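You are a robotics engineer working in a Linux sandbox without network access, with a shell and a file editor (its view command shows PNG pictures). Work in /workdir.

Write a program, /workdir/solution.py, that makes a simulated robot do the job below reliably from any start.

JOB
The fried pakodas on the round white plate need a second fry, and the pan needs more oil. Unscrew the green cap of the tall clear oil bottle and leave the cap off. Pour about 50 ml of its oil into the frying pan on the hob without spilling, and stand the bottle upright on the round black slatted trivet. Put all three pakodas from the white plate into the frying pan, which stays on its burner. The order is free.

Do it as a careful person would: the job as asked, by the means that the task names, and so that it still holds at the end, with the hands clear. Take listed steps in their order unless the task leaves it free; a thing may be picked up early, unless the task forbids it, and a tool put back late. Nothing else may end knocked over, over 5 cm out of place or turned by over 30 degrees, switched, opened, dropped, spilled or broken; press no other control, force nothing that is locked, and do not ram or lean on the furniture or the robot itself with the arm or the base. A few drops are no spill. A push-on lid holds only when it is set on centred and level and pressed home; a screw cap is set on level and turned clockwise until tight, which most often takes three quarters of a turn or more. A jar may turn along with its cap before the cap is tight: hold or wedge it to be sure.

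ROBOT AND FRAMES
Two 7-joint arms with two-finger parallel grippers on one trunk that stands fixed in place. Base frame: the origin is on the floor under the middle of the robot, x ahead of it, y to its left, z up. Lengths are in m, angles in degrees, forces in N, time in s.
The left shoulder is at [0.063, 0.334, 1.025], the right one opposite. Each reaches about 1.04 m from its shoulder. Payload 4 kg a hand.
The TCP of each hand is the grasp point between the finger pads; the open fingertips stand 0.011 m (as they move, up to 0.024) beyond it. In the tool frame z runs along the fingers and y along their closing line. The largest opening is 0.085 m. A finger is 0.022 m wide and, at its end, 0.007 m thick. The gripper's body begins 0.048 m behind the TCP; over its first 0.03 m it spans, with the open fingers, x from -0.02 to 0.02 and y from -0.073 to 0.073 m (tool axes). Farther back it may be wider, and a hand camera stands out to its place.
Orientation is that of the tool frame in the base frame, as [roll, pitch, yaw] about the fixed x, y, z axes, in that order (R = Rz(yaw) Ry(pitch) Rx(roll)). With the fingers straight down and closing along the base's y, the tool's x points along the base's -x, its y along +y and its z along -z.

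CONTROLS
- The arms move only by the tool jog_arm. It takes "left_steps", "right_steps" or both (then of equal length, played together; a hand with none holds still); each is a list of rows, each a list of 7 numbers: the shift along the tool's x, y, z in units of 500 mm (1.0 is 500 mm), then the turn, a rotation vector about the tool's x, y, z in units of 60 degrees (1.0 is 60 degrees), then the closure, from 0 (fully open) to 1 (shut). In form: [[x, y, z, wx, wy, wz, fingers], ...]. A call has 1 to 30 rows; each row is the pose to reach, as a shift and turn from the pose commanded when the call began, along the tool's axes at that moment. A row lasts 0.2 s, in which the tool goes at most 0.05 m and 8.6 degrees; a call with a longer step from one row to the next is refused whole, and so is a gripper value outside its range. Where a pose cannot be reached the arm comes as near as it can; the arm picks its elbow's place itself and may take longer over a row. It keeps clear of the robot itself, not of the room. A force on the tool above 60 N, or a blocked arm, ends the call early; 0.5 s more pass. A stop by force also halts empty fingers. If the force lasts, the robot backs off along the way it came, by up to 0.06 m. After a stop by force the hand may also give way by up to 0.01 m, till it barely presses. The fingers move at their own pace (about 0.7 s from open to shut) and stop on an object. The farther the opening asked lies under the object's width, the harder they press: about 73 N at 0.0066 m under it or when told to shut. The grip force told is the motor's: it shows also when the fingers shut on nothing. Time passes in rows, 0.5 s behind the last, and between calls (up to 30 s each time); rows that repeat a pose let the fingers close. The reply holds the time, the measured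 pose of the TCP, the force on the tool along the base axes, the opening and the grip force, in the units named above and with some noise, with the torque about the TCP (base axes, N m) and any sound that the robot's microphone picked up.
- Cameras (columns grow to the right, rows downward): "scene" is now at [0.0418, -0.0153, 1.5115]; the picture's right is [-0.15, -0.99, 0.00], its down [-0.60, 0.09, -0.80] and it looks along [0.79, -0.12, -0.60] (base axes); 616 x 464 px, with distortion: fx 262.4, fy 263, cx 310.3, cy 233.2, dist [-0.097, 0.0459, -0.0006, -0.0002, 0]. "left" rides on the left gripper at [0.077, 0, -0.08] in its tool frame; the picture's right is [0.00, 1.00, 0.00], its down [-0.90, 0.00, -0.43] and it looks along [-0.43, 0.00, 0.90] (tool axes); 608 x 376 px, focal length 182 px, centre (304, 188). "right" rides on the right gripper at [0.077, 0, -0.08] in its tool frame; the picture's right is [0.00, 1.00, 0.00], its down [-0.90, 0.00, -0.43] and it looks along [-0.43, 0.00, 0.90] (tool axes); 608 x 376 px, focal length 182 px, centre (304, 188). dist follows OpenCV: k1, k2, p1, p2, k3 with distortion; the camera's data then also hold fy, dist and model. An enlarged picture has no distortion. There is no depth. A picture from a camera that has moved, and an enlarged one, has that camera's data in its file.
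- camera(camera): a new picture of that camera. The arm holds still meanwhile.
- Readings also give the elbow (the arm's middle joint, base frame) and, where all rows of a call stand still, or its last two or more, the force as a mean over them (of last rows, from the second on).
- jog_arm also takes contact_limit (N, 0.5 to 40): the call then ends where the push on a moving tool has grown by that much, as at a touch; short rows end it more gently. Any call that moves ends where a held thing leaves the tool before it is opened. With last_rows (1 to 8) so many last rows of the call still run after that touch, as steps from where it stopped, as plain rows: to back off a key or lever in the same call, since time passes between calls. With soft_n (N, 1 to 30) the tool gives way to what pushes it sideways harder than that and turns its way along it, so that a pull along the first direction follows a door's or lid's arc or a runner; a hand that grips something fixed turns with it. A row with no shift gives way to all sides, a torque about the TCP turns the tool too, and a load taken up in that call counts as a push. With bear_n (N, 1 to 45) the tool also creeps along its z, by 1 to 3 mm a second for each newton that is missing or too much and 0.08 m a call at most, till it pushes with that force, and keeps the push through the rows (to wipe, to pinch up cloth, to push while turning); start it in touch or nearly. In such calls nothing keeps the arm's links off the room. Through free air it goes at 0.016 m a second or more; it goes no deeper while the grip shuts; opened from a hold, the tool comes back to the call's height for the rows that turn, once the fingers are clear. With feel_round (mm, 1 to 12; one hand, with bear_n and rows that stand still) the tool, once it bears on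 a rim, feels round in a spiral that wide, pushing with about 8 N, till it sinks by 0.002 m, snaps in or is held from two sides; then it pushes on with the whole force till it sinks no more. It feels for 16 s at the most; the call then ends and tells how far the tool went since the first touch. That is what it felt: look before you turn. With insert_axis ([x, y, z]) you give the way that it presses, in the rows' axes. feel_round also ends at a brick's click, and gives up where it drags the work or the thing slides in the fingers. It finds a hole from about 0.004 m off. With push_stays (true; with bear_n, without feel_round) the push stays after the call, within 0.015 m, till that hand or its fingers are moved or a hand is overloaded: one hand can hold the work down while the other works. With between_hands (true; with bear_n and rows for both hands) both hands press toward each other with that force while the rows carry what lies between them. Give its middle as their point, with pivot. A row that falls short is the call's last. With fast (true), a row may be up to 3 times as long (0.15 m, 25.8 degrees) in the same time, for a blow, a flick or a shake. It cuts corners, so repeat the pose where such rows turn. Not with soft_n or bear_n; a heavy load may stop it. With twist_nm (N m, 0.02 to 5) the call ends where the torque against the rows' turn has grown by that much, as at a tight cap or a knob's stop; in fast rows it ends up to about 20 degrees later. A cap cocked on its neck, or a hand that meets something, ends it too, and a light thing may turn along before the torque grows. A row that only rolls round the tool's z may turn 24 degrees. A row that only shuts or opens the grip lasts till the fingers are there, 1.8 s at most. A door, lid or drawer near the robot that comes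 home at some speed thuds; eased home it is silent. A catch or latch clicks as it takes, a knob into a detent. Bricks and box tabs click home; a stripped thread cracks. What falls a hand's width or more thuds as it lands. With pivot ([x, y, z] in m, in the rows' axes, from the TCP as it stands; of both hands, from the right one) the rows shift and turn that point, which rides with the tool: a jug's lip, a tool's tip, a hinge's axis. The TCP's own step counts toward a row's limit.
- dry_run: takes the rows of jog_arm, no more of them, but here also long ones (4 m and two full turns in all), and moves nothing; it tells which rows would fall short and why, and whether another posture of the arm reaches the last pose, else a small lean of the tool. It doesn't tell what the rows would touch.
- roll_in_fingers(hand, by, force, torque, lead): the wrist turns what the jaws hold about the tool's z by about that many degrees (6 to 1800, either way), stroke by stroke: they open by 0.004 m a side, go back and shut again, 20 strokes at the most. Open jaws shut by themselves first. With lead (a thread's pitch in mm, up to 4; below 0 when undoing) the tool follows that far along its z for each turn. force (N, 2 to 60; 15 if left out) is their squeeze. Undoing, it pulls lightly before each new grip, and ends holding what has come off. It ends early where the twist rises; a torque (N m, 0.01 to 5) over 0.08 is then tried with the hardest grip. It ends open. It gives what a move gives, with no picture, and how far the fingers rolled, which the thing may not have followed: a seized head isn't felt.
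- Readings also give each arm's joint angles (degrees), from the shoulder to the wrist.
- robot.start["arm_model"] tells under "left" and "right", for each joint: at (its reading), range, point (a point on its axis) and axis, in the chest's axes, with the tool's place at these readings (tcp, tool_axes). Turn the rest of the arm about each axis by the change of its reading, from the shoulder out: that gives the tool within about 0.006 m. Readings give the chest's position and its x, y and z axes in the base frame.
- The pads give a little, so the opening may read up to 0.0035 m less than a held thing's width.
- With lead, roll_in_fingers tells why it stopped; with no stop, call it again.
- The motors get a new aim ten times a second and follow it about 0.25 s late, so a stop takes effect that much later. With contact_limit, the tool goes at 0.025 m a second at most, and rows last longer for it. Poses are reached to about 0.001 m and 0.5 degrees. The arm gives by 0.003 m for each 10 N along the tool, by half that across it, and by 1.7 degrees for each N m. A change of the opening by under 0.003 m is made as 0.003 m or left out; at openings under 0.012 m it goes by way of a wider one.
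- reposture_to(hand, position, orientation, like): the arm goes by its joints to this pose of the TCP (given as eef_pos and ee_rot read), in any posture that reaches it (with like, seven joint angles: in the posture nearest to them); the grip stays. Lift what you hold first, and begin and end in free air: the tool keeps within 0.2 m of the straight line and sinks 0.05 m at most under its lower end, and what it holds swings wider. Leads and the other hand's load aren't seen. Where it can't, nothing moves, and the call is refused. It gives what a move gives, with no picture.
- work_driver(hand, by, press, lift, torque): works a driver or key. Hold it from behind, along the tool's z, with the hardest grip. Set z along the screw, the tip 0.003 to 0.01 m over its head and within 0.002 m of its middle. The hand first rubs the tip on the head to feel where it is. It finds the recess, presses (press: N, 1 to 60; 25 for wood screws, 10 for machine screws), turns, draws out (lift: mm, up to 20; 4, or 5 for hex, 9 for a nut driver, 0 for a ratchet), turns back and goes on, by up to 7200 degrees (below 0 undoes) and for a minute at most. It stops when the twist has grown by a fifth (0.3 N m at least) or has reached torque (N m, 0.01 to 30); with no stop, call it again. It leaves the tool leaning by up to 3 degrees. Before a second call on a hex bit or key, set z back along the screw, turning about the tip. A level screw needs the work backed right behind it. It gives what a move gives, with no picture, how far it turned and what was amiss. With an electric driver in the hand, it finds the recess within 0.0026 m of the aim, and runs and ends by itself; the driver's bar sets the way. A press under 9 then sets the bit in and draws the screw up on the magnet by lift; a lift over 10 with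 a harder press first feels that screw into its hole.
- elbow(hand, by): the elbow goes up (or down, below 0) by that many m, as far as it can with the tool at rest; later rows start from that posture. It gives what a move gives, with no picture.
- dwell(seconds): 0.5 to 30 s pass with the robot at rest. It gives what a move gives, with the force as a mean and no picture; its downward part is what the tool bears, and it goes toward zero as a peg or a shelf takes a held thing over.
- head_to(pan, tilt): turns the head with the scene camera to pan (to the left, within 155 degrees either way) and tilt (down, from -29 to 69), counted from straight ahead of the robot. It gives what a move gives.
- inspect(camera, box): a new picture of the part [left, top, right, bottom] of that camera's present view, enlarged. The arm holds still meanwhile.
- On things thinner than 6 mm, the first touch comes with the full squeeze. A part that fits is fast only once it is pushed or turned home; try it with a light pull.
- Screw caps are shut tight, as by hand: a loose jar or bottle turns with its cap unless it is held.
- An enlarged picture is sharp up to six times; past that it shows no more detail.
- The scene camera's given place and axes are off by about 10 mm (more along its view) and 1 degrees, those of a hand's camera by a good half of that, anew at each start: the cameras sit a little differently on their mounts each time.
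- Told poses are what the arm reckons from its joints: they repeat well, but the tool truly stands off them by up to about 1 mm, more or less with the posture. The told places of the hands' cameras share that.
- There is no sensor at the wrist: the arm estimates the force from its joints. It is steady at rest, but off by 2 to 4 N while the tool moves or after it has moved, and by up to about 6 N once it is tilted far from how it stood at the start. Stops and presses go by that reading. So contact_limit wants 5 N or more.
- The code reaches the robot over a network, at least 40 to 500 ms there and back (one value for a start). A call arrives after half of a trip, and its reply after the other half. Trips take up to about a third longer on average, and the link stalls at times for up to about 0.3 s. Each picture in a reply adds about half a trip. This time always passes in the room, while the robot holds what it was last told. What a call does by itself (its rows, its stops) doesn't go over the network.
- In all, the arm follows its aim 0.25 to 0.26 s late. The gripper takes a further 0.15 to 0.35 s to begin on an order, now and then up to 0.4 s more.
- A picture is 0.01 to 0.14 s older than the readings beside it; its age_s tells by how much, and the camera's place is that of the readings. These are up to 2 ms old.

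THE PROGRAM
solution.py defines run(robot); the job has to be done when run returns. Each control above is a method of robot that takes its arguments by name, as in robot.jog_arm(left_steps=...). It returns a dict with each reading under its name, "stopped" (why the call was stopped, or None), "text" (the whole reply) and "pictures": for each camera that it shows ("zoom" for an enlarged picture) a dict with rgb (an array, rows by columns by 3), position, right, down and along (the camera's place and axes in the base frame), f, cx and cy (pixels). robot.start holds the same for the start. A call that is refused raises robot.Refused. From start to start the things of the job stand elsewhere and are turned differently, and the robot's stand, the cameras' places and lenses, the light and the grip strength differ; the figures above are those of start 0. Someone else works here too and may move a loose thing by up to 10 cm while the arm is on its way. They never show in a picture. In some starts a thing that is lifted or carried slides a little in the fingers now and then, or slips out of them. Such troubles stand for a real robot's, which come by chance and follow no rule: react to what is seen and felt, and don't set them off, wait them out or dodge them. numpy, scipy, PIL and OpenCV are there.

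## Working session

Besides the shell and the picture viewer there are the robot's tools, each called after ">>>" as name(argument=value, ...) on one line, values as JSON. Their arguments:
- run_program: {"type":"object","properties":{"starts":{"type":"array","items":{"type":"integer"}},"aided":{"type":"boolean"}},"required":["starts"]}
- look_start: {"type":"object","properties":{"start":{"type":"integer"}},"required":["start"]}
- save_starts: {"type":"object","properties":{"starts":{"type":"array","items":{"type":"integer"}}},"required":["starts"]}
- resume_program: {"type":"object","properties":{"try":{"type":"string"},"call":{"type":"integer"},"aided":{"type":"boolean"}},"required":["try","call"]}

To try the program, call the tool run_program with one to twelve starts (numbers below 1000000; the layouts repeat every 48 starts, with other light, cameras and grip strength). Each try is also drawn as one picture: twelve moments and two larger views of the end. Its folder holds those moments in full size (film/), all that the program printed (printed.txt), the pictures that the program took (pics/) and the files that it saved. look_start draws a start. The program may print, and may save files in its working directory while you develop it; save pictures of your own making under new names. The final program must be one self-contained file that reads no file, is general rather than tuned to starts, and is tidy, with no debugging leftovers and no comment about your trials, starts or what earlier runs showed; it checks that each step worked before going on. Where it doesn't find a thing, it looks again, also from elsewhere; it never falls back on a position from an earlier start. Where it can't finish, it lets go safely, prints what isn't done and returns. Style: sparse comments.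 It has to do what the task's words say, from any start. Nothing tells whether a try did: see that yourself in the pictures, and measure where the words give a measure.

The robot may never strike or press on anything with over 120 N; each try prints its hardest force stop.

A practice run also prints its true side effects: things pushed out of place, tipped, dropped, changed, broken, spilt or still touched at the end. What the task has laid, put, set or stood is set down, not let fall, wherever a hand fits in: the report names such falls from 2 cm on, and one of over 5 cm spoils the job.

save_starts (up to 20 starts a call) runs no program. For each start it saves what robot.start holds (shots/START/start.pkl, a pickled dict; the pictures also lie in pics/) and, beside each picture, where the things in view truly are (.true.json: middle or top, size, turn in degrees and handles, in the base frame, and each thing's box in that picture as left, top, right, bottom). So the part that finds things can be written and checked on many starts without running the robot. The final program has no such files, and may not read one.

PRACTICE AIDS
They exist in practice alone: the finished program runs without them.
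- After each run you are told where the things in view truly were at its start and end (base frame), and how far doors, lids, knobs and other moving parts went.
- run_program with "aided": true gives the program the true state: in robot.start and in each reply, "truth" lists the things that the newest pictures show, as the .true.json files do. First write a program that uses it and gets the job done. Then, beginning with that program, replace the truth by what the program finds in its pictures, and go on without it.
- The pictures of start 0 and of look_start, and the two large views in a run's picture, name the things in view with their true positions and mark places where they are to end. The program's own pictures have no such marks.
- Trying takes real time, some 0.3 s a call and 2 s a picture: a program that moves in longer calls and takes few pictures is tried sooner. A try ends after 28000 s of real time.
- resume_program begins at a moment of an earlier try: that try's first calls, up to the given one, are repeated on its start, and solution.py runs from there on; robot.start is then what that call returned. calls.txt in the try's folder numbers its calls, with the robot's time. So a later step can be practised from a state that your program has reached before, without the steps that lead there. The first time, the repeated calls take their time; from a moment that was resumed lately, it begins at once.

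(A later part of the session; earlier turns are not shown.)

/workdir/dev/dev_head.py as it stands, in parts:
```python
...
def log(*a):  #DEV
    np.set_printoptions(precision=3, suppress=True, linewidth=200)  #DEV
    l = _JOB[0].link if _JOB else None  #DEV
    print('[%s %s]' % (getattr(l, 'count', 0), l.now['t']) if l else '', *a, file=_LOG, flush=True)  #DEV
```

```bash
cd /workdir; cat > dev/an33.py <<'E'
import re,glob,sys,numpy as np
b=sys.argv[1]
tot=0
for f in sorted(glob.glob(f'runs/{b}_start*/log.txt')):
    rows=[];size=None
    for l in open(f):
        if 'NEW' in l: size=l.split('NEW')[1].strip()
        if 'WEDGE' in l:
            r=eval(l.split('WEDGE')[1].replace('np.False_','False').replace('np.True_','True'))
            rows.append((size,r))
    tot+=len(rows)
    print(f,len(rows),'stopped',sum(not r[6] for _,r in rows))
    for s,r in rows:
        if max(r[2][1],r[3][1],r[4][1])>8 or abs(r[2][0]-r[0]-1.4)>1.0 or r[5]>2.45: print('   ',s,r)
print(tot)
E
python3 dev/an33.py 033; for s in 36; do echo "== $s"; grep -E "WEDGE|NEW" runs/033_start$s/log.txt | cut -c1-170; done
```

```text
runs/033_start1/log.txt 38 stopped 8
    1 [0.036, 0.031, 0.025] [26.7, 26.5, [28.9, 2.0], [28.9, 2.3], [28.9, 2.5], 2.7, True, True]
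    2 [0.037, 0.032, 0.025] [25.4, 26.0, [27.6, 1.7], [27.6, 1.7], [27.6, 1.9], 3.0, True, True]
    2 [0.037, 0.032, 0.025] [26.0, 26.5, [26.8, 7.9], [26.8, 8.6], [26.8, 8.4], 2.5, True, True]
    2 [0.037, 0.032, 0.025] [25.9, 25.5, [28.3, 12.8], [27.3, 5.2], [27.3, 5.0], 1.9, True, True]
runs/033_start103/log.txt 26 stopped 5
    1 [0.037, 0.032, 0.025] [25.6, 25.3, [27.1, 5.4], [27.1, 5.0], [27.1, 5.5], 2.5, True, True]
    1 [0.037, 0.032, 0.025] [26.0, 25.5, [27.1, 4.8], [27.1, 4.8], [27.1, 4.4], 2.6, True, True]
    1 [0.037, 0.032, 0.025] [26.0, 25.5, [27.1, 4.6], [27.1, 4.1], [27.6, 4.4], 2.5, True, True]
    2 [0.036, 0.031, 0.025] [27.1, 26.9, [24.8, 27.7], [28.8, 0.0], [28.8, 0.1], 2.5, True, True]
    2 [0.036, 0.031, 0.025] [26.6, 26.9, [26.9, 0.1], [26.9, 0.8], [26.9, 0.4], 2.0, True, True]
runs/033_start15/log.txt 29 stopped 5
    1 [0.038, 0.033, 0.023] [26.2, 25.6, [27.2, 3.9], [27.2, 4.3], [27.2, 3.9], 2.8, True, True]
    1 [0.038, 0.033, 0.023] [25.8, 26.0, [27.2, 4.4], [27.2, 3.9], [27.2, 4.2], 2.5, False, True]
runs/033_start21/log.txt 35 stopped 5
    1 [0.037, 0.032, 0.025] [25.7, 25.5, [27.9, 13.9], [27.2, 6.8], [27.2, 6.5], 2.0, True, True]
    2 [0.036, 0.031, 0.025] [26.9, 26.5, [27.5, 9.5], [27.5, 9.5], [27.5, 9.0], 2.5, True, True]
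    2 [0.036, 0.031, 0.025] [26.9, 27.2, [28.6, 4.8], [28.6, 4.5], [28.6, 5.6], 2.8, True, True]
    2 [0.036, 0.031, 0.025] [27.6, 27.2, [28.6, 4.1], [28.6, 4.4], [28.6, 4.6], 2.5, True, True]
runs/033_start33/log.txt 33 stopped 2
    1 [0.036, 0.031, 0.025] [27.0, 26.7, [30.8, 2.2], [29.2, 1.3], [29.2, 1.6], 2.6, True, True]
    2 [0.037, 0.032, 0.025] [26.0, 25.7, [27.5, 1.6], [27.5, 1.7], [27.5, 1.1], 2.6, True, True]
    2 [0.037, 0.032, 0.025] [25.8, 25.1, [27.3, 4.4], [27.3, 4.4], [27.3, 4.0], 2.6, True, True]
    2 [0.037, 0.032, 0.025] [25.7, 25.7, [28.4, 14.5], [27.3, 5.7], [27.3, 5.3], 2.1, True, True]
runs/033_start36/log.txt 24 stopped 5
    0 [0.036, 0.031, 0.025] [27.5, 27.2, [30.4, 2.2], [29.3, 0.4], [29.3, 0.7], 3.1, True, True]
    0 [0.036, 0.031, 0.025] [26.6, 26.0, [27.2, 27.9], [28.3, 0.0], [28.3, 0.0], 2.7, True, False]
    1 [0.037, 0.032, 0.025] [25.8, 25.6, [27.9, 11.1], [27.2, 5.7], [27.2, 5.8], 2.2, True, True]
    1 [0.037, 0.032, 0.025] [25.7, 25.6, [28.9, 12.9], [27.2, 4.9], [27.2, 4.7], 2.2, True, True]
    1 [0.037, 0.032, 0.025] [25.7, 25.6, [28.9, 12.4], [27.2, 5.3], [27.2, 4.6], 2.2, True, True]
    1 [0.037, 0.032, 0.025] [25.8, 25.6, [26.4, 2.7], [25.6, 0.0], [25.6, 0.9], 2.5, False, True]
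    1 [0.037, 0.032, 0.025] [26.1, 26.0, [26.8, 1.9], [26.0, 0.2], [26.4, 1.3], 2.5, False, True]
    1 [0.037, 0.032, 0.025] [26.1, 26.0, [28.3, 12.3], [27.2, 3.8], [27.2, 4.0], 2.2, True, True]
    1 [0.037, 0.032, 0.025] [26.3, 26.8, [27.6, 2.2], [27.6, 2.1], [27.6, 2.9], 2.9, True, True]
    1 [0.037, 0.032, 0.025] [26.0, 26.0, [28.9, 11.1], [27.6, 4.3], [27.6, 4.3], 2.2, True, True]
    1 [0.037, 0.032, 0.025] [26.1, 26.0, [28.3, 12.1], [27.2, 4.3], [27.2, 5.7], 2.2, True, True]
    1 [0.037, 0.032, 0.025] [26.2, 26.4, [27.6, 3.3], [27.6, 2.8], [27.6, 2.8], 2.9, True, True]
    1 [0.037, 0.032, 0.025] [26.1, 26.0, [28.3, 10.6], [27.2, 4.4], [27.2, 4.5], 2.1, True, True]
    1 [0.037, 0.032, 0.025] [25.8, 25.6, [28.3, 10.9], [27.2, 5.0], [27.2, 4.9], 2.0, True, True]
    2 [0.038, 0.033, 0.023] [26.2, 26.0, [27.2, 2.9], [26.0, 0.0], [26.0, 0.0], 2.5, False, True]
runs/033_start63/log.txt 35 stopped 7
    0 [0.037, 0.032, 0.025] [26.4, 26.0, [26.8, 8.4], [26.8, 8.5], [26.8, 8.0], 2.6, True, True]
    0 [0.037, 0.032, 0.025] [25.5, 25.2, [29.6, 0.7], [26.8, 0.0], [26.8, 0.0], 2.3, False, True]
    2 [0.036, 0.031, 0.025] [27.6, 27.2, [29.2, 1.9], [29.2, 2.3], [29.2, 2.5], 2.8, True, True]
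    2 [0.036, 0.031, 0.025] [26.9, 26.4, [28.0, 9.7], [27.6, 9.7], [27.6, 10.0], 2.6, True, True]
runs/033_start69/log.txt 37 stopped 5
    0 [0.036, 0.031, 0.025] [27.2, 26.8, [38.4, 0.0], [29.2, 0.1], [29.2, 0.5], 2.7, True, True]
    0 [0.036, 0.031, 0.025] [27.2, 26.8, [38.4, 0.1], [29.2, 1.8], [29.2, 2.1], 2.8, True, True]
    2 [0.037, 0.032, 0.025] [25.6, 25.2, [26.0, 2.8], [25.2, 0.2], [25.2, 0.0], 2.1, False, True]
    2 [0.037, 0.032, 0.025] [25.7, 25.2, [36.8, 0.0], [27.6, 1.9], [27.6, 2.0], 2.7, True, True]
    2 [0.037, 0.032, 0.025] [25.6, 25.6, [28.4, 16.5], [27.2, 6.4], [27.2, 6.4], 2.0, True, True]
257
== 36
[3 7.1] NEW 0 [0.036, 0.031, 0.025]
[10 15.9] WEDGE [26.7, 26.4, [28.3, 7.4], [28.3, 6.2], [28.3, 6.4], 2.3, True, True]
[17 25.2] WEDGE [27.5, 27.6, [28.9, 3.6], [28.9, 3.3], [28.9, 4.0], 2.2, True, True]
[24 35.3] WEDGE [27.5, 27.2, [30.4, 2.2], [29.3, 0.4], [29.3, 0.7], 3.1, True, True]
[31 44.9] WEDGE [26.6, 26.0, [27.2, 27.9], [28.3, 0.0], [28.3, 0.0], 2.7, True, False]
[33 47.9] NEW 1 [0.037, 0.032, 0.025]
[40 57.6] WEDGE [25.8, 25.6, [27.9, 11.1], [27.2, 5.7], [27.2, 5.8], 2.2, True, True]
[47 66.4] WEDGE [25.7, 26.0, [27.2, 5.0], [27.6, 4.3], [27.6, 4.2], 2.0, True, True]
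[54 75.6] WEDGE [25.7, 25.6, [28.9, 12.9], [27.2, 4.9], [27.2, 4.7], 2.2, True, True]
[61 84.6] WEDGE [26.2, 26.8, [27.6, 2.6], [27.6, 2.4], [27.6, 2.7], 2.4, True, True]
[68 93.9] WEDGE [26.2, 26.0, [27.2, 3.4], [27.2, 4.5], [27.2, 4.6], 2.3, True, True]
[75 103.2] WEDGE [25.7, 25.6, [28.9, 12.4], [27.2, 5.3], [27.2, 4.6], 2.2, True, True]
[82 112.3] WEDGE [25.8, 25.6, [26.4, 2.7], [25.6, 0.0], [25.6, 0.9], 2.5, np.False_, True]
[89 121.4] WEDGE [26.4, 26.4, [27.6, 2.6], [27.6, 3.1], [27.6, 3.3], 2.4, True, True]
[96 131.0] WEDGE [26.1, 26.0, [26.8, 1.9], [26.0, 0.2], [26.4, 1.3], 2.5, np.False_, True]
[103 139.8] WEDGE [26.1, 26.0, [28.3, 12.3], [27.2, 3.8], [27.2, 4.0], 2.2, True, True]
[110 150.0] WEDGE [26.3, 26.8, [27.6, 2.2], [27.6, 2.1], [27.6, 2.9], 2.9, True, True]
[117 159.0] WEDGE [26.0, 26.0, [28.9, 11.1], [27.6, 4.3], [27.6, 4.3], 2.2, True, True]
[124 168.8] WEDGE [26.1, 26.0, [28.3, 12.1], [27.2, 4.3], [27.2, 5.7], 2.2, True, True]
[131 177.8] WEDGE [25.5, 25.6, [26.4, 2.4], [25.6, 0.0], [25.6, 0.4], 2.2, np.False_, True]
[138 188.1] WEDGE [26.2, 26.4, [27.6, 3.3], [27.6, 2.8], [27.6, 2.8], 2.9, True, True]
[145 197.8] WEDGE [26.1, 26.0, [28.3, 10.6], [27.2, 4.4], [27.2, 4.5], 2.1, True, True]
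[152 206.2] WEDGE [25.8, 25.6, [28.3, 10.9], [27.2, 5.0], [27.2, 4.9], 2.0, True, True]
[154 210.0] NEW 2 [0.038, 0.033, 0.023]
[161 219.3] WEDGE [26.3, 26.4, [27.2, 3.5], [27.6, 2.7], [27.6, 3.3], 2.3, True, True]
[168 228.9] WEDGE [26.2, 26.0, [27.2, 2.9], [26.0, 0.0], [26.0, 0.0], 2.5, np.False_, True]
[175 237.6] WEDGE [26.1, 26.0, [26.8, 3.0], [26.0, 0.0], [26.0, 0.2], 2.3, np.False_, True]
```

```bash
cd /workdir; grep -hE "lump yaw|PINCH|touch" runs/030_start*/log.txt | cut -c1-170 | head -130
```

```text
[28 60.6]  lump yaw -80 width 0.0302 [0.549 0.23  0.888] err mm [-0.576  0.179] true [0.55, 0.23, 0.889] -90.0 0
[33 70.3]  touch 0.8765 [-0.5, 0.0, 2.9] [-0.124 -0.679 10.2  ]
[35 73.0]  PINCH 0.0213 0.0265 20.2
[52 101.7]  lump yaw -79 width 0.0336 [0.485 0.189 0.888] err mm [-0.135 -0.833] true [0.485, 0.19, 0.888] -90.0 0
[57 110.6]  touch 0.8800 [-0.2, 1.3, 3.0] [ 0.535  0.333 13.3  ]
[59 113.1]  PINCH 0.0213 0.0265 22.9
[76 141.5]  lump yaw -89 width 0.0318 [0.484 0.268 0.888] err mm [-0.636 -1.584] true [0.485, 0.27, 0.889] -90.0 0
[81 151.4]  touch 0.8768 [-1.8, 0.3, 1.5] [ 0.636  0.084 10.2  ]
[83 154.1]  PINCH 0.0213 0.0265 20.9
[28 62.7]  lump yaw -81 width 0.0285 [0.499 0.23  0.888] err mm [-0.773 -0.313] true [0.5, 0.23, 0.889] -90.0 0
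[33 73.0]  touch 0.8767 [0.7, 0.8, 0.1] [-0.627  0.313 10.7  ]
[35 76.4]  PINCH 0.0213 0.0248 19.0
[52 106.9]  lump yaw -81 width 0.0309 [0.435 0.189 0.888] err mm [ 0.149 -1.05 ] true [0.435, 0.19, 0.888] -90.0 0
[57 116.4]  touch 0.8790 [1.3, 1.6, -0.7] [ 0.351  0.45  12.6  ]
[59 119.7]  PINCH 0.0213 0.0244 20.6
[76 148.8]  lump yaw -90 width 0.0297 [0.434 0.268 0.888] err mm [-1.004 -1.773] true [0.435, 0.27, 0.889] -90.0 0
[81 159.1]  touch 0.8767 [-1.4, 0.8, -0.3] [ 0.104 -0.027 10.5  ]
[83 163.1]  PINCH 0.0213 0.0212 0.0
[92 179.8]  lump yaw -98 width 0.0252 [0.439 0.268 0.888] err mm [-0.402 -1.391] true [0.439, 0.269, 0.889] -93.0 5
[97 190.6]  touch 0.8766 [-0.1, -0.3, -1.1] [ 0.202 -0.809 10.9  ]
[99 193.2]  PINCH 0.0213 0.0221 2.9
[132 259.4]  lump yaw 78 width 0.0251 [0.44  0.268 0.888] err mm [-0.939 -2.159] true [0.441, 0.27, 0.889] -100.0 5
[137 266.3]  touch 0.8766 [-0.3, -0.7, -0.1] [ 0.239 -0.141 10.9  ]
[139 269.1]  PINCH 0.0163 0.0196 21.1
[28 72.6]  lump yaw -81 width 0.0307 [0.498 0.232 0.888] err mm [-1.943  1.863] true [0.5, 0.23, 0.889] -90.0 0
[33 84.8]  touch 0.8763 [-1.1, -0.8, -0.5] [-0.157  0.437 10.   ]
[35 88.9]  PINCH 0.0213 0.0204 0.2
[44 108.1]  lump yaw -81 width 0.0339 [0.434 0.191 0.888] err mm [-1.259  1.074] true [0.435, 0.19, 0.888] -90.0 0
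[49 119.4]  touch 0.8796 [-0.8, -0.4, 1.0] [-0.141  0.026 12.7  ]
[51 123.4]  PINCH 0.0213 0.024 12.2
[68 157.8]  lump yaw -81 width 0.0231 [0.497 0.234 0.888] err mm [-2.739  2.307] true [0.5, 0.232, 0.889] -86.0 3
[73 169.4]  touch 0.8763 [0.1, -0.4, 0.2] [ 0.239  0.493 10.8  ]
[75 172.6]  PINCH 0.0213 0.0216 1.3
[84 191.8]  lump yaw -81 width 0.0231 [0.498 0.234 0.888] err mm [-2.766  2.086] true [0.501, 0.232, 0.889] -89.0 3
[89 203.7]  touch 0.8762 [-2.0, -0.3, -0.2] [ 0.066 -0.386 10.7  ]
[91 211.1]  PINCH 0.0213 0.0216 0.6
[100 230.0]  lump yaw -81 width 0.0231 [0.499 0.234 0.888] err mm [-2.155  1.943] true [0.501, 0.232, 0.889] -86.0 3
[105 242.4]  touch 0.8764 [-0.9, 0.0, -1.0] [-0.245  0.157 10.9  ]
[107 245.7]  PINCH 0.0188 0.0208 11.8
[124 279.7]  lump yaw -90 width 0.0317 [0.433 0.271 0.888] err mm [-2.047  0.519] true [0.435, 0.27, 0.889] -90.0 0
[129 292.2]  touch 0.8762 [0.3, -1.5, -2.1] [ 1.147 -0.019  9.8  ]
[131 295.6]  PINCH 0.0213 0.0244 19.0
[28 61.3]  lump yaw -81 width 0.0293 [0.55  0.182 0.888] err mm [0.447 1.631] true [0.55, 0.18, 0.889] -90.0 0
[33 71.1]  touch 0.8765 [-0.1, 0.5, 2.3] [ 0.353  0.269 10.4  ]
[35 73.6]  PINCH 0.0213 0.026 25.1
[52 102.8]  lump yaw -81 width 0.0329 [0.486 0.14  0.888] err mm [1.163 0.491] true [0.485, 0.14, 0.888] -90.0 0
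[57 112.2]  touch 0.8765 [0.5, -0.4, 2.6] [-0.063  0.709  9.8  ]
[59 114.7]  PINCH 0.0213 0.0249 21.9
[76 143.9]  lump yaw -91 width 0.0308 [0.485 0.219 0.888] err mm [1.021 0.243] true [0.484, 0.219, 0.889] -90.0 0
[81 153.9]  touch 0.8768 [1.0, -0.5, 1.7] [ 0.679  0.057 10.4  ]
[83 157.1]  PINCH 0.0213 0.0253 20.2
[28 67.2]  lump yaw -79 width 0.0307 [0.499 0.182 0.888] err mm [-0.532  1.621] true [0.5, 0.18, 0.889] -90.0 0
[33 77.3]  touch 0.8770 [-0.4, 0.3, 3.2] [ 0.032 -0.021 10.6  ]
[35 80.2]  PINCH 0.0213 0.0248 24.1
[52 110.8]  lump yaw -99 width 0.0343 [0.435 0.141 0.888] err mm [0.096 0.665] true [0.435, 0.14, 0.888] -90.0 0
[57 121.4]  touch 0.8769 [0.2, 0.0, 2.3] [ 0.304 -0.265 10.   ]
[59 124.3]  PINCH 0.0213 0.0248 26.1
[76 154.6]  lump yaw -89 width 0.0318 [0.434 0.22  0.888] err mm [-0.596  0.295] true [0.435, 0.22, 0.889] -90.0 0
[81 164.1]  touch 0.8801 [0.9, 0.0, 0.5] [-0.204 -0.195 13.5  ]
[83 166.9]  PINCH 0.0213 0.0245 25.2
[28 65.5]  lump yaw -80 width 0.0297 [0.55  0.232 0.888] err mm [-0.114  1.745] true [0.55, 0.23, 0.889] -90.0 0
[33 76.2]  touch 0.8762 [-0.3, 1.6, 3.6] [ 0.814 -0.045 10.1  ]
[35 79.3]  PINCH 0.0213 0.026 24.7
[52 111.2]  lump yaw -79 width 0.0333 [0.486 0.191 0.888] err mm [0.573 0.87 ] true [0.485, 0.19, 0.888] -90.0 0
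[57 121.9]  touch 0.8761 [-1.2, -0.1, -1.1] [0.227 0.73  9.5  ]
[59 124.9]  PINCH 0.0213 0.0248 20.0
[76 156.5]  lump yaw -89 width 0.0309 [0.484 0.269 0.888] err mm [0.389 0.345] true [0.484, 0.269, 0.889] -90.0 0
[81 167.5]  touch 0.8764 [-2.6, 1.5, -0.5] [-0.189 -0.045 10.   ]
[83 170.4]  PINCH 0.0213 0.0252 22.2
[28 68.1]  lump yaw -83 width 0.0310 [0.498 0.281 0.888] err mm [-1.783  0.915] true [0.5, 0.28, 0.889] -90.0 0
[33 79.2]  touch 0.8763 [1.9, -0.1, 3.5] [0.083 0.385 9.9  ]
[35 82.7]  PINCH 0.0213 0.0251 24.9
[52 114.3]  lump yaw -98 width 0.0347 [0.434 0.24  0.888] err mm [-1.207  0.032] true [0.435, 0.24, 0.888] -90.0 0
[57 125.4]  touch 0.8763 [1.2, 0.7, 2.3] [0.207 0.268 9.4  ]
[59 128.4]  PINCH 0.0213 0.0243 20.9
[76 159.7]  lump yaw -90 width 0.0318 [0.433 0.318 0.888] err mm [-1.359 -0.547] true [0.434, 0.319, 0.889] -90.0 0
[81 170.8]  touch 0.8764 [0.3, 0.3, 2.4] [ 0.959 -0.853  9.8  ]
[83 173.8]  PINCH 0.0213 0.0251 21.7
[28 66.0]  lump yaw -80 width 0.0297 [0.598 0.181 0.888] err mm [-1.518  1.44 ] true [0.6, 0.18, 0.889] -90.0 0
[33 77.7]  touch 0.8761 [0.2, 0.4, 2.4] [ 0.018 -1.04  10.   ]
[35 80.8]  PINCH 0.0213 0.026 25.5
[52 116.1]  lump yaw -98 width 0.0331 [0.534 0.14  0.888] err mm [-1.048  0.487] true [0.535, 0.14, 0.888] -90.0 0
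[57 127.6]  touch 0.8763 [0.1, 1.0, 1.5] [ 0.748 -0.387  9.6  ]
[59 130.9]  PINCH 0.0213 0.0249 23.6
[76 165.3]  lump yaw -90 width 0.0307 [0.533 0.22  0.888] err mm [-1.977 -0.353] true [0.535, 0.22, 0.889] -90.0 0
[81 177.3]  touch 0.8761 [-0.4, 0.4, 1.3] [ 0.077 -0.547  9.7  ]
[83 180.6]  PINCH 0.0213 0.0249 20.4
[28 56.4]  lump yaw -73 width 0.0298 [0.551 0.182 0.888] err mm [0.81  2.114] true [0.55, 0.18, 0.889] -90.0 0
[33 65.8]  touch 0.8766 [2.8, -0.3, 3.1] [-0.21  -0.514 10.3  ]
[35 68.5]  PINCH 0.0213 0.0252 21.8
[52 97.4]  lump yaw -93 width 0.0325 [0.486 0.141 0.888] err mm [1.463 1.116] true [0.485, 0.14, 0.888] -90.0 0
[57 107.2]  touch 0.8766 [1.7, -1.1, 1.7] [-0.163 -0.016 10.   ]
[59 109.9]  PINCH 0.0213 0.0256 24.7
[76 138.4]  lump yaw -91 width 0.0309 [0.486 0.221 0.888] err mm [0.511 0.608] true [0.485, 0.22, 0.889] -90.0 0
[81 148.0]  touch 0.8765 [2.5, -1.2, 1.5] [ 0.089 -0.208 10.1  ]
[83 150.7]  PINCH 0.0213 0.0252 22.5
[28 66.0]  lump yaw -80 width 0.0310 [0.601 0.182 0.888] err mm [0.584 1.918] true [0.6, 0.18, 0.889] -90.0 0
[33 78.2]  touch 0.8767 [-2.4, 1.3, 3.9] [ 0.216 -0.018 10.3  ]
[35 81.3]  PINCH 0.0213 0.026 21.3
[52 115.9]  lump yaw -90 width 0.0332 [0.536 0.141 0.888] err mm [1.443 0.972] true [0.535, 0.14, 0.888] -90.0 0
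[62 139.0]  lump yaw -97 width 0.0336 [0.566 0.146 0.888] err mm [1.246 0.926] true [0.565, 0.145, 0.888] -90.0 0
[67 151.6]  touch 0.8768 [-0.8, -0.4, 3.0] [ 0.754  0.274 10.1  ]
[69 154.9]  PINCH 0.0213 0.0255 20.9
[86 189.9]  lump yaw -90 width 0.0318 [0.536 0.22  0.888] err mm [0.721 0.39 ] true [0.535, 0.22, 0.889] -90.0 0
[91 202.0]  touch 0.8766 [-0.5, -2.2, 4.0] [-0.021  0.21  10.1  ]
[93 205.4]  PINCH 0.0213 0.0252 19.5
[28 67.7]  lump yaw -81 width 0.0300 [0.5   0.232 0.888] err mm [-0.089  1.855] true [0.5, 0.23, 0.889] -90.0 0
[33 78.3]  touch 0.8767 [-1.0, -0.5, 0.8] [-0.011  0.245 10.4  ]
[35 81.2]  PINCH 0.0213 0.0236 12.1
[52 112.4]  lump yaw -81 width 0.0330 [0.435 0.191 0.888] err mm [0.449 0.917] true [0.435, 0.19, 0.888] -90.0 0
[57 122.5]  touch 0.8765 [0.2, -1.4, 1.7] [0.851 0.083 9.9  ]
[59 126.1]  PINCH 0.0213 0.024 17.4
[76 156.4]  lump yaw -90 width 0.0312 [0.434 0.27  0.888] err mm [-0.522  0.112] true [0.435, 0.27, 0.889] -90.0 0
[81 167.2]  touch 0.8767 [-1.0, -0.6, 1.7] [ 0.422  0.188 10.3  ]
[83 170.6]  PINCH 0.0213 0.0244 1.5
[92 187.5]  lump yaw -97 width 0.0259 [0.44  0.272 0.888] err mm [-0.314  0.542] true [0.44, 0.271, 0.888] -95.0 7
[97 198.4]  touch 0.8769 [-0.4, 0.3, 1.3] [ 0.014 -0.242 11.1  ]
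[99 201.1]  PINCH 0.0213 0.0212 0.1
[108 218.4]  lump yaw 79 width 0.0262 [0.444 0.272 0.888] err mm [-0.437  0.452] true [0.444, 0.272, 0.888] -102.0 7
[113 225.8]  touch 0.8766 [-0.8, 0.2, -0.1] [ 0.037 -0.452 10.8  ]
[115 228.8]  PINCH 0.0188 0.0192 0.1
[124 246.7]  lump yaw 79 width 0.0250 [0.449 0.273 0.888] err mm [-0.314  0.208] true [0.449, 0.273, 0.888] -104.0 10
[129 254.2]  touch 0.8763 [0.5, 1.1, 1.3] [ 0.814 -0.608 10.6  ]
[131 257.2]  PINCH 0.0163 0.0244 1.1
[140 274.9]  lump yaw 75 width 0.0243 [0.452 0.272 0.888] err mm [-0.189  1.065] true [0.452, 0.271, 0.888] -104.0 11
[145 282.5]  touch 0.8764 [0.2, -0.2, -1.0] [ 0.489  0.035 10.8  ]
[147 285.4]  PINCH 0.0163 0.0168 11.7
[28 64.4]  lump yaw -71 width 0.0295 [0.501 0.181 0.888] err mm [0.974 1.262] true [0.5, 0.18, 0.889] -90.0 0
[33 73.6]  touch 0.8767 [0.4, -2.0, -1.5] [-0.274 -0.162 10.6  ]
[35 76.8]  PINCH 0.0213 0.0256 23.6
```

```bash
cd /workdir; cat > dev/an33b.py <<'E'
import re,glob,sys,numpy as np
from collections import defaultdict
D=defaultdict(list);H=defaultdict(list)
for f in sorted(glob.glob('runs/033_start*/log.txt')):
    rows=[];size=None
    for l in open(f):
        if 'NEW' in l: size=eval(l.split('NEW')[1].strip()[2:])
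        if 'WEDGE' in l:
            r=eval(l.split('WEDGE')[1].replace('np.False_','False').replace('np.True_','True'))
            rows.append((size,r))
    med=np.median([r[5] for _,r in rows])
    for s,r in rows:
        D[round(r[0]+1.4-r[1],1)].append(r[5]>med+0.33)
        if r[5]<=med+0.33: H[(tuple(s),round(r[1]*2.4)/2.4)].append((r[6],r[3][1],r[3][0]))
for k in sorted(D): print(k,len(D[k]),sum(D[k]))
for k in sorted(H):
    a=np.array(H[k],float); ok=a[a[:,0]>0]
    print(k[0],'%.1f'%k[1],len(a),'stopped',int((a[:,0]==0).sum()),'F',np.round(np.percentile(ok[:,1],[0,50,100]),1) if len(ok) else '', 'w',np.round(np.percentile(ok[:,2],[0,50,100]),1) if len(ok) else '')
E
python3 dev/an33b.py; grep -h -E "^\[.*(body|cap grip)" runs/030_start*/log.txt | paste - - | head -30; sed -n 1,60p dev/a_geo.py
```

```text
0.6 1 0
0.7 3 0
0.8 8 1
0.9 22 2
1.0 13 0
1.1 21 1
1.2 25 1
1.3 36 0
1.4 33 0
1.5 24 0
1.6 29 3
1.7 16 5
1.8 13 6
1.9 9 6
2.0 3 2
2.1 1 1
(0.036, 0.031, 0.025) 26.2 2 stopped 0 F [6.2 6.5 6.8] w [28.3 28.4 28.4]
(0.036, 0.031, 0.025) 26.7 28 stopped 0 F [4.9 5.7 7. ] w [28.3 28.4 28.4]
(0.036, 0.031, 0.025) 27.1 26 stopped 0 F [0.8 5.  6.6] w [26.9 28.4 28.6]
(0.036, 0.031, 0.025) 27.5 39 stopped 0 F [2.5 3.9 5.7] w [28.3 28.8 28.9]
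(0.036, 0.031, 0.025) 27.9 6 stopped 0 F [2.5 3.  3.5] w [28.8 28.8 28.9]
(0.037, 0.032, 0.025) 25.0 2 stopped 2 F  w 
(0.037, 0.032, 0.025) 25.4 32 stopped 11 F [4.8 5.4 6.8] w [27.1 27.2 27.3]
(0.037, 0.032, 0.025) 25.8 32 stopped 6 F [3.6 4.4 5.7] w [27.1 27.2 27.6]
(0.037, 0.032, 0.025) 26.2 12 stopped 1 F [2.6 3.3 4.3] w [27.2 27.2 27.6]
(0.037, 0.032, 0.025) 26.7 15 stopped 0 F [2.4 3.1 4.6] w [27.1 27.3 27.6]
(0.037, 0.032, 0.025) 27.1 3 stopped 0 F [2.1 2.6 2.9] w [27.6 27.6 27.6]
(0.038, 0.033, 0.023) 25.4 10 stopped 7 F [5.4 5.6 6. ] w [27.2 27.2 27.2]
(0.038, 0.033, 0.023) 25.8 19 stopped 15 F [4.2 4.5 5.1] w [27.1 27.2 27.6]
(0.038, 0.033, 0.023) 26.2 1 stopped 0 F [2.7 2.7 2.7] w [27.6 27.6 27.6]
(0.038, 0.033, 0.023) 26.7 2 stopped 0 F [3.4 3.4 3.5] w [27.6 27.6 27.6]
[114 196.0]  cap grip 0.0364 59.7 -1.0	[128 222.6] body 0.0764 23.3
[170 314.5]  cap grip 0.0361 67.0 -1.0	[180 337.8] body 0.0757 38.5
[162 347.4]  cap grip 0.0364 64.8 -1.0	[172 372.6] body 0.0756 38.4
[114 199.5]  cap grip 0.0359 67.8 -1.0	[136 228.4]  cap grip 0.0359 65.9 -1.0
[146 253.1] body 0.076 31.8	[114 211.5]  cap grip 0.0364 79.3 -1.0
[124 235.6] body 0.0755 36.0	[114 217.6]  cap grip 0.0364 79.6 -1.0
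[126 244.7] body 0.0765 28.8	[114 221.1]  cap grip 0.0359 74.1 -1.0
[126 249.2] body 0.0756 34.9	[114 231.8]  cap grip 0.0365 63.0 -0.9961946980917455
[138 269.2]  cap grip 0.0365 62.5 -1.0	[146 292.5] body 0.076 33.6
[116 193.7]  cap grip 0.0364 66.0 -1.0	[138 223.1]  cap grip 0.0364 63.8 -1.0
[149 246.3] body 0.076 31.3	[125 260.8]  cap grip 0.0359 64.2 -0.9659258262890683
[147 300.8]  cap grip 0.0359 63.9 -1.0	[154 324.8] body 0.0764 23.7
[179 332.7]  cap grip 0.0364 69.9 -1.0	[189 356.0] body 0.0756 40.1
[114 202.3]  cap grip 0.036 76.3 -1.0	[125 227.8] body 0.076 30.0
"""Put three pakodas in the pan, uncap the oil bottle, pour 50 ml and stand the bottle on the trivet.

The left hand moves the pakodas and holds the bottle; the right hand works the cap and watches.
"""
from itertools import product

import cv2
import numpy as np
from scipy.optimize import least_squares, minimize
from scipy.spatial.transform import Rotation as Rot

X, Y, UP = np.eye(3)
OPEN = 0.085

# Heights and sizes (m)
COUNTER = 0.87
GRATE = COUNTER + 0.046
BOTTLE_HEIGHT, BOTTLE_HALF, BOTTLE_INNER, MOUTH_RADIUS = 0.273, 0.0402, 0.038, 0.0125
LABEL_TOP, SHOULDER = 0.136, (0.19, 0.245)
LIP = np.array([BOTTLE_HEIGHT, MOUTH_RADIUS, 0])
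CAP_TOP, CAP_HEIGHT, CAP_RADIUS = 0.276, 0.018, 0.0183
TRIVET_TOP, TRIVET_RADIUS, SLAT_PITCH = COUNTER + 0.018, 0.09, 0.0205
PLATE_RIM, PLATE_FLOOR, PLATE_RADIUS = COUNTER + 0.02, COUNTER + 0.006, 0.1
PAN_RIM, PAN_FLOOR, PAN_RADIUS = COUNTER + 0.091, COUNTER + 0.05, 0.101
PAKODA_HALF = 0.0125

# The left hand holds the bottle this far above its foot and past its axis
BODY_GRIP, BODY_DEPTH = 0.1, 0.002

# Where to search: x from, x to, y from, y to
WORKTOP = (0.2, 0.8, -0.8, 0.55)
HOB = (0.6, 1.1, -0.4, 0.3)


class Unfinished(Exception):
    pass


# ---------------------------------------------------------------- geometry

def unit(v):
    v = np.asarray(v, float)
    return v / np.linalg.norm(v, axis=-1, keepdims=True)


def turn(axis, deg):
    x, y, z = axis / np.linalg.norm(axis)
    k = np.array([[0, -z, y], [z, 0, -x], [-y, x, 0]])
    a = np.radians(deg)
    return np.eye(3) + np.sin(a) * k + (1 - np.cos(a)) * k @ k


def heading(deg):
    return np.array([np.cos(np.radians(deg)), np.sin(np.radians(deg)), 0.0])


def bearing(v):
    return np.degrees(np.arctan2(v[1], v[0]))
```

```bash
cd /workdir; cat dev/e21.py; for s in 36 33 5; do echo "== $s"; cut -c1-230 runs/032_start$s/log.txt | head -40; done; ls runs/032_start36
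```

```text
def run(robot):
    import traceback
    job = Job(robot); _JOB.append(job)
    rng = np.random.default_rng(list(__import__('os').urandom(4)))
    arm = job.left
    floor = PLATE_FLOOR
    def near(lump):
        return min(job.link.truth['pakoda'], key=lambda t: apart(t['centre'], lump))
    def gap(w):
        arm.asked = w
        job.link.call('jog_arm', left_steps=[[0.0] * 6 + [float(1 - v / OPEN)] for v in (w + 0.006, w)])
    st = lambda: [round(arm.width * 1000, 1), arm.squeeze]
    lumps = [np.array(t['centre']) for t in job.link.truth['pakoda']]
    lumps = [lumps[i] for i in rng.permutation(3)]
    try:
        for k, (lump, until) in enumerate(zip(lumps, (105, 200, 295))):
            R = tool_axes(-90, 90)
            if k == 0:
                arm.go(lump + 0.1 * UP, R)
            arm.asked = 0.036
            arm.move(at_height(arm.pos, lump[2] + 0.05))
            arm.move(lump + 0.05 * UP, R)
            log('NEW', k, near(lump)['size'])
            w = 0.0298 if near(lump)['size'][1] > 0.0325 else 0.0285
            while job.link.now['t'] < until:
                arm.look(); t = near(lump); lump = np.array(t['centre'])
                R = tool_axes(t['yaw'] + rng.uniform(-6, 12), 90)
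                lump = lump + rng.uniform(-0.0007, 0.0007) * R[:, 1]
                seq = []
                for _ in range(6):
                    tip = fingertip(w)
                    arm.move(at_height(lump, floor + 0.026 + tip), R, step=0.012, angle=8)
                    gap(w); free = st()
                    arm.feel_to(at_height(lump, floor + 0.003 + tip), R, step=0.004, limit=10); down = st(); home = arm.pos
                    arm.move(at_height(lump, floor + 0.026 + tip), R, step=0.008); up = st()
                    arm.look(); dz = round((near(lump)['centre'][2] - lump[2]) * 1000)
                    seq.append((round(w * 1000, 1), free[0], down, up, dz))
                    if dz > 6 or w < 0.025: break
                    w -= 0.0007
                carried = None
                if dz > 6:
                    p = arm.pos
                    arm.play([(p + [0.03 * np.sin(a), 0, 0.03 * (1 - np.cos(a))], R @ turn(Y, 12 * np.sin(a))) for a in np.linspace(0, 2 * np.pi, 11)[1:]])
                    arm.look(); carried = st() + [round((near(lump)['centre'][2] - lump[2]) * 1000), near(lump)['tilt']]
                    arm.move(home + 0.001 * UP, R, step=0.008)
                    arm.asked = 0.036
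                    job.link.call('jog_arm', left_steps=[[0.0] * 6 + [float(1 - 0.036 / OPEN)]])
                log('SEARCH', seq, '|', carried)
                if w < 0.025: break
                w += rng.uniform(0.0007, 0.0016)
        arm.move(arm.pos + 0.05 * UP)
    except Exception:
        log(traceback.format_exc())
== 36
[3 7.3] NEW 0 [0.038, 0.033, 0.023]
[34 50.0] SEARCH [(29.8, 29.6, [29.6, 0.1], [29.6, 0.0], 0), (29.1, 28.9, [28.9, 0.1], [28.9, 0.1], 0), (28.4, 28.9, [28.9, 0.1], [28.9, 0.1], 0), (27.7, 27.9, [23.6, 26.2], [28.3, 0.1], 0), (27.0, 27.2, [27.2, 0.1], [27.2, 0.1], 
[49 72.3] SEARCH [(26.6, 26.0, [26.4, 0.3], [26.0, 0.0], 0), (25.9, 26.0, [24.9, 2.8], [24.9, 2.3], 26)] | [24.9, 2.8, 26, 25]
[68 99.1]    ! jog_arm stopped in row 6 (left hand): the force on the tool changed by as much as was asked; the commanded pose now lies on the row's line, as far along as th {}
[70 100.3] SEARCH [(26.7, 26.4, [26.4, 0.2], [26.4, 0.1], 0), (26.0, 26.4, [26.8, 1.5], [26.4, 0.0], -1), (25.3, 25.3, [25.3, 0.2], [25.3, 0.1], -1), (24.6, 24.3, [24.3, 0.4], [24.3, 0.0], -1)] | None
[72 103.9] NEW 1 [0.037, 0.032, 0.025]
[87 124.6] SEARCH [(28.5, 28.3, [28.3, 0.2], [28.3, 0.1], 0), (27.8, 27.6, [27.9, 1.3], [27.9, 1.3], 25)] | [27.9, 0.1, 23, 30]
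[107 153.3] SEARCH [(29.1, 29.6, [29.6, 0.1], [29.6, 0.0], 0), (28.4, 28.9, [28.9, 0.0], [28.9, 0.0], 0), (27.7, 27.6, [27.9, 0.8], [27.9, 0.6], 25)] | [27.9, 0.8, 24, 27]
[122 174.2] SEARCH [(28.5, 28.9, [28.9, 0.4], [28.9, 0.1], 0), (27.8, 27.6, [27.6, 0.4], [27.9, 0.5], 24)] | [27.9, 0.6, 22, 29]
[142 202.8] SEARCH [(29.2, 28.9, [28.9, 0.2], [28.9, 0.1], 0), (28.5, 28.9, [28.9, 0.1], [28.9, 0.1], 0), (27.8, 27.6, [27.9, 0.3], [27.9, 0.3], 22)] | [27.9, 0.6, 22, 32]
[144 205.8] NEW 2 [0.036, 0.031, 0.025]
[154 219.9] SEARCH [(28.5, 28.9, [29.3, 1.2], [29.3, 1.0], 25)] | [29.3, 0.7, 25, 7]
[169 240.9] SEARCH [(29.8, 30.0, [30.0, 0.1], [30.0, 0.0], 0), (29.1, 28.9, [29.3, 1.3], [29.3, 0.4], 25)] | [29.3, 0.6, 25, 7]
[184 262.1] SEARCH [(29.8, 30.0, [30.0, 0.5], [30.0, 0.0], 0), (29.1, 29.3, [29.3, 0.3], [29.3, 0.6], 27)] | [29.3, 0.8, 26, 8]
[199 283.5] SEARCH [(30.2, 30.0, [30.4, 0.3], [30.0, 0.0], 0), (29.5, 29.3, [29.3, 0.2], [29.3, 0.3], 24)] | [29.3, 0.7, 24, 8]
[214 304.6] SEARCH [(30.2, 30.4, [30.4, 0.1], [30.4, 0.1], 0), (29.5, 29.3, [29.3, 0.3], [29.3, 0.9], 23)] | [29.6, 0.2, 22, 13]
== 33
[3 6.4] NEW 0 [0.038, 0.033, 0.023]
[28 39.2] SEARCH [(29.8, 30.0, [30.0, 0.4], [30.0, 0.0], 0), (29.1, 28.9, [28.9, 0.5], [28.9, 0.1], 0), (28.4, 28.9, [28.9, 0.1], [28.9, 0.0], 0), (27.7, 28.1, [28.1, 1.1], [28.1, 0.2], 24)] | [28.1, 0.5, 24, 32]
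[43 58.4] SEARCH [(28.8, 28.9, [28.9, 0.2], [28.9, 0.1], 0), (28.1, 28.1, [28.1, 1.0], [28.1, 0.1], 24)] | [28.1, 0.5, 23, 36]
[58 77.6] SEARCH [(29.0, 28.9, [29.2, 0.1], [28.9, 0.1], 0), (28.3, 28.1, [28.1, 0.1], [28.1, 0.8], 21)] | [28.1, 0.7, 21, 42]
[78 104.7] SEARCH [(29.7, 30.0, [30.0, 0.6], [30.0, 0.1], 0), (29.0, 29.2, [29.2, 0.2], [29.2, 0.2], 0), (28.3, 28.1, [28.1, 0.3], [28.4, 0.3], 22)] | [28.1, 0.0, 0, 0]
[82 109.7]    ! jog_arm stopped in row 4 (left hand): the force on the tool changed by as much as was asked; the commanded pose now lies on the row's line, as far along as th {}
[109 144.0] SEARCH [(29.8, 30.0, [30.0, 0.0], [30.0, 0.0], 0), (29.1, 29.2, [28.9, 0.0], [29.2, 0.1], 0), (28.4, 28.4, [28.1, 0.0], [28.4, 0.2], 0), (27.7, 28.4, [28.4, 0.0], [28.4, 0.1], 0), (27.0, 26.7, [26.7, 0.1], [26.7, 0.1],
[111 146.8] NEW 1 [0.038, 0.033, 0.023]
[136 179.8] SEARCH [(29.8, 29.7, [29.7, 0.3], [29.7, 0.0], 0), (29.1, 29.7, [29.7, 0.1], [29.7, 0.1], 0), (28.4, 28.9, [28.9, 0.2], [28.9, 0.1], 0), (27.7, 27.5, [28.1, 0.5], [28.1, 1.0], 21)] | [28.1, 1.4, 21, 27]
[151 199.0] SEARCH [(28.4, 28.9, [28.9, 0.0], [28.9, 0.0], 0), (27.7, 28.1, [28.1, 0.8], [28.1, 0.8], 20)] | [28.1, 1.1, 20, 27]
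[171 225.3] SEARCH [(28.8, 29.2, [29.2, 0.3], [29.2, 0.1], 0), (28.1, 28.1, [28.4, 0.4], [28.1, 0.0], 0), (27.4, 27.3, [27.5, 2.1], [27.5, 2.3], 21)] | [27.5, 2.4, 22, 26]
[173 228.3] NEW 2 [0.037, 0.032, 0.025]
[188 248.0] SEARCH [(28.5, 28.4, [28.9, 0.5], [28.4, 0.0], 0), (27.8, 27.5, [28.1, 0.2], [28.1, 0.4], 24)] | [28.1, 0.5, 23, 30]
[203 266.8] SEARCH [(28.6, 28.9, [28.9, 0.5], [28.9, 0.0], 0), (27.9, 27.5, [28.1, 0.9], [28.1, 0.7], 26)] | [28.1, 1.2, 25, 24]
[223 293.0] SEARCH [(29.3, 29.7, [29.7, 0.2], [29.7, 0.1], 0), (28.6, 28.9, [28.9, 0.1], [28.9, 0.1], 0), (27.9, 27.5, [28.1, 0.8], [28.1, 1.1], 20)] | [28.1, 0.6, 19, 36]
[243 319.1] SEARCH [(29.2, 28.9, [28.9, 0.1], [28.9, 0.1], 0), (28.5, 28.9, [28.9, 0.0], [28.9, 0.0], 0), (27.8, 27.5, [28.1, 0.8], [28.1, 0.9], 21)] | [28.1, 0.8, 19, 36]
== 5
[3 6.8] NEW 0 [0.038, 0.033, 0.023]
[28 35.5] SEARCH [(29.8, 29.5, [30.0, 0.3], [29.5, 0.2], 0), (29.1, 28.8, [28.8, 0.1], [28.8, 0.1], 0), (28.4, 28.8, [28.8, 0.6], [28.8, 0.1], 0), (27.7, 27.6, [28.1, 1.4], [28.1, 0.6], 26)] | [28.1, 1.1, 25, 27]
[37 45.3]    ! jog_arm stopped in row 6 (left hand): the force on the tool changed by as much as was asked; the commanded pose now lies on the row's line, as far along as th {}
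[48 58.1] SEARCH [(28.7, 28.8, [28.8, 0.3], [28.8, 0.0], 0), (28.0, 28.1, [28.1, 0.1], [28.1, 0.1], 0), (27.3, 27.6, [37.2, 0.1], [27.6, 1.8], 27)] | [27.6, 2.0, 26, 21]
[63 74.9] SEARCH [(28.4, 28.3, [28.8, 0.2], [28.3, 0.1], 0), (27.7, 27.6, [27.6, 0.5], [27.6, 0.9], 28)] | [27.6, 0.8, 27, 29]
[78 91.9] SEARCH [(28.6, 28.8, [28.8, 0.2], [28.8, 0.2], 0), (27.9, 27.6, [28.1, 0.1], [28.1, 0.9], 24)] | [28.1, 1.0, 21, 37]
[98 114.8] SEARCH [(29.3, 29.5, [29.5, 0.2], [29.5, 0.0], 0), (28.6, 28.8, [28.8, 0.4], [28.8, 0.1], 0), (27.9, 27.6, [28.1, 0.0], [28.1, 1.1], 21)] | [28.1, 0.1, 0, 0]
[100 117.5] NEW 1 [0.037, 0.032, 0.025]
[110 129.5] SEARCH [(28.5, 28.8, [27.6, 3.4], [27.6, 2.8], 26)] | [27.6, 3.9, 26, 20]
[130 151.8] SEARCH [(29.7, 30.0, [30.0, 0.6], [30.0, 0.0], 0), (29.0, 28.8, [29.3, 0.1], [28.8, 0.1], 0), (28.3, 28.1, [28.1, 0.3], [28.1, 0.5], 13)] | [28.1, 0.5, 13, 43]
[150 174.2] SEARCH [(29.9, 30.0, [30.0, 0.1], [30.0, 0.0], 0), (29.2, 28.8, [29.3, 0.2], [28.8, 0.1], 0), (28.5, 28.1, [28.1, 0.1], [28.3, 0.6], 13)] | [28.3, 1.0, 11, 39]
[170 198.4] SEARCH [(29.5, 30.0, [30.0, 0.3], [30.0, 0.0], 0), (28.8, 29.3, [29.3, 0.6], [29.3, 0.0], 0), (28.1, 28.1, [28.1, 0.6], [28.3, 0.3], 13)] | [28.3, 0.4, 12, 37]
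[185 215.4] SEARCH [(29.1, 29.3, [29.3, 0.0], [29.3, 0.0], 0), (28.4, 28.3, [28.3, 0.4], [28.3, 0.1], 11)] | [28.3, 0.1, 0, 0]
[187 218.1] NEW 2 [0.036, 0.031, 0.025]
[197 229.7] SEARCH [(28.5, 28.3, [28.8, 2.5], [28.8, 2.3], 24)] | [28.8, 2.2, 24, 7]
[207 240.9] SEARCH [(30.0, 29.5, [29.5, 0.3], [29.5, 0.9], 14)] | [29.5, 0.1, 14, 9]
[227 264.1] SEARCH [(30.9, 30.7, [30.7, 0.1], [30.7, 0.0], 0), (30.2, 30.4, [30.4, 0.2], [30.4, 0.0], 0), (29.5, 29.5, [29.5, 0.4], [29.5, 0.1], 15)] | [29.5, 0.3, 14, 9]
[247 286.7] SEARCH [(30.3, 30.7, [30.7, 0.0], [30.7, 0.1], 0), (29.6, 29.5, [30.0, 0.2], [29.5, 0.0], 0), (28.9, 28.8, [29.3, 1.5], [29.3, 1.5], 24)] | [29.3, 1.5, 24, 7]
[262 303.3] SEARCH [(29.8, 30.0, [30.0, 0.1], [30.0, 0.0], 0), (29.1, 28.8, [29.3, 0.2], [29.3, 0.4], 24)] | [29.3, 0.0, 24, 7]
calls.txt
film
film.png
log.txt
pics
printed.txt
solution.py
```

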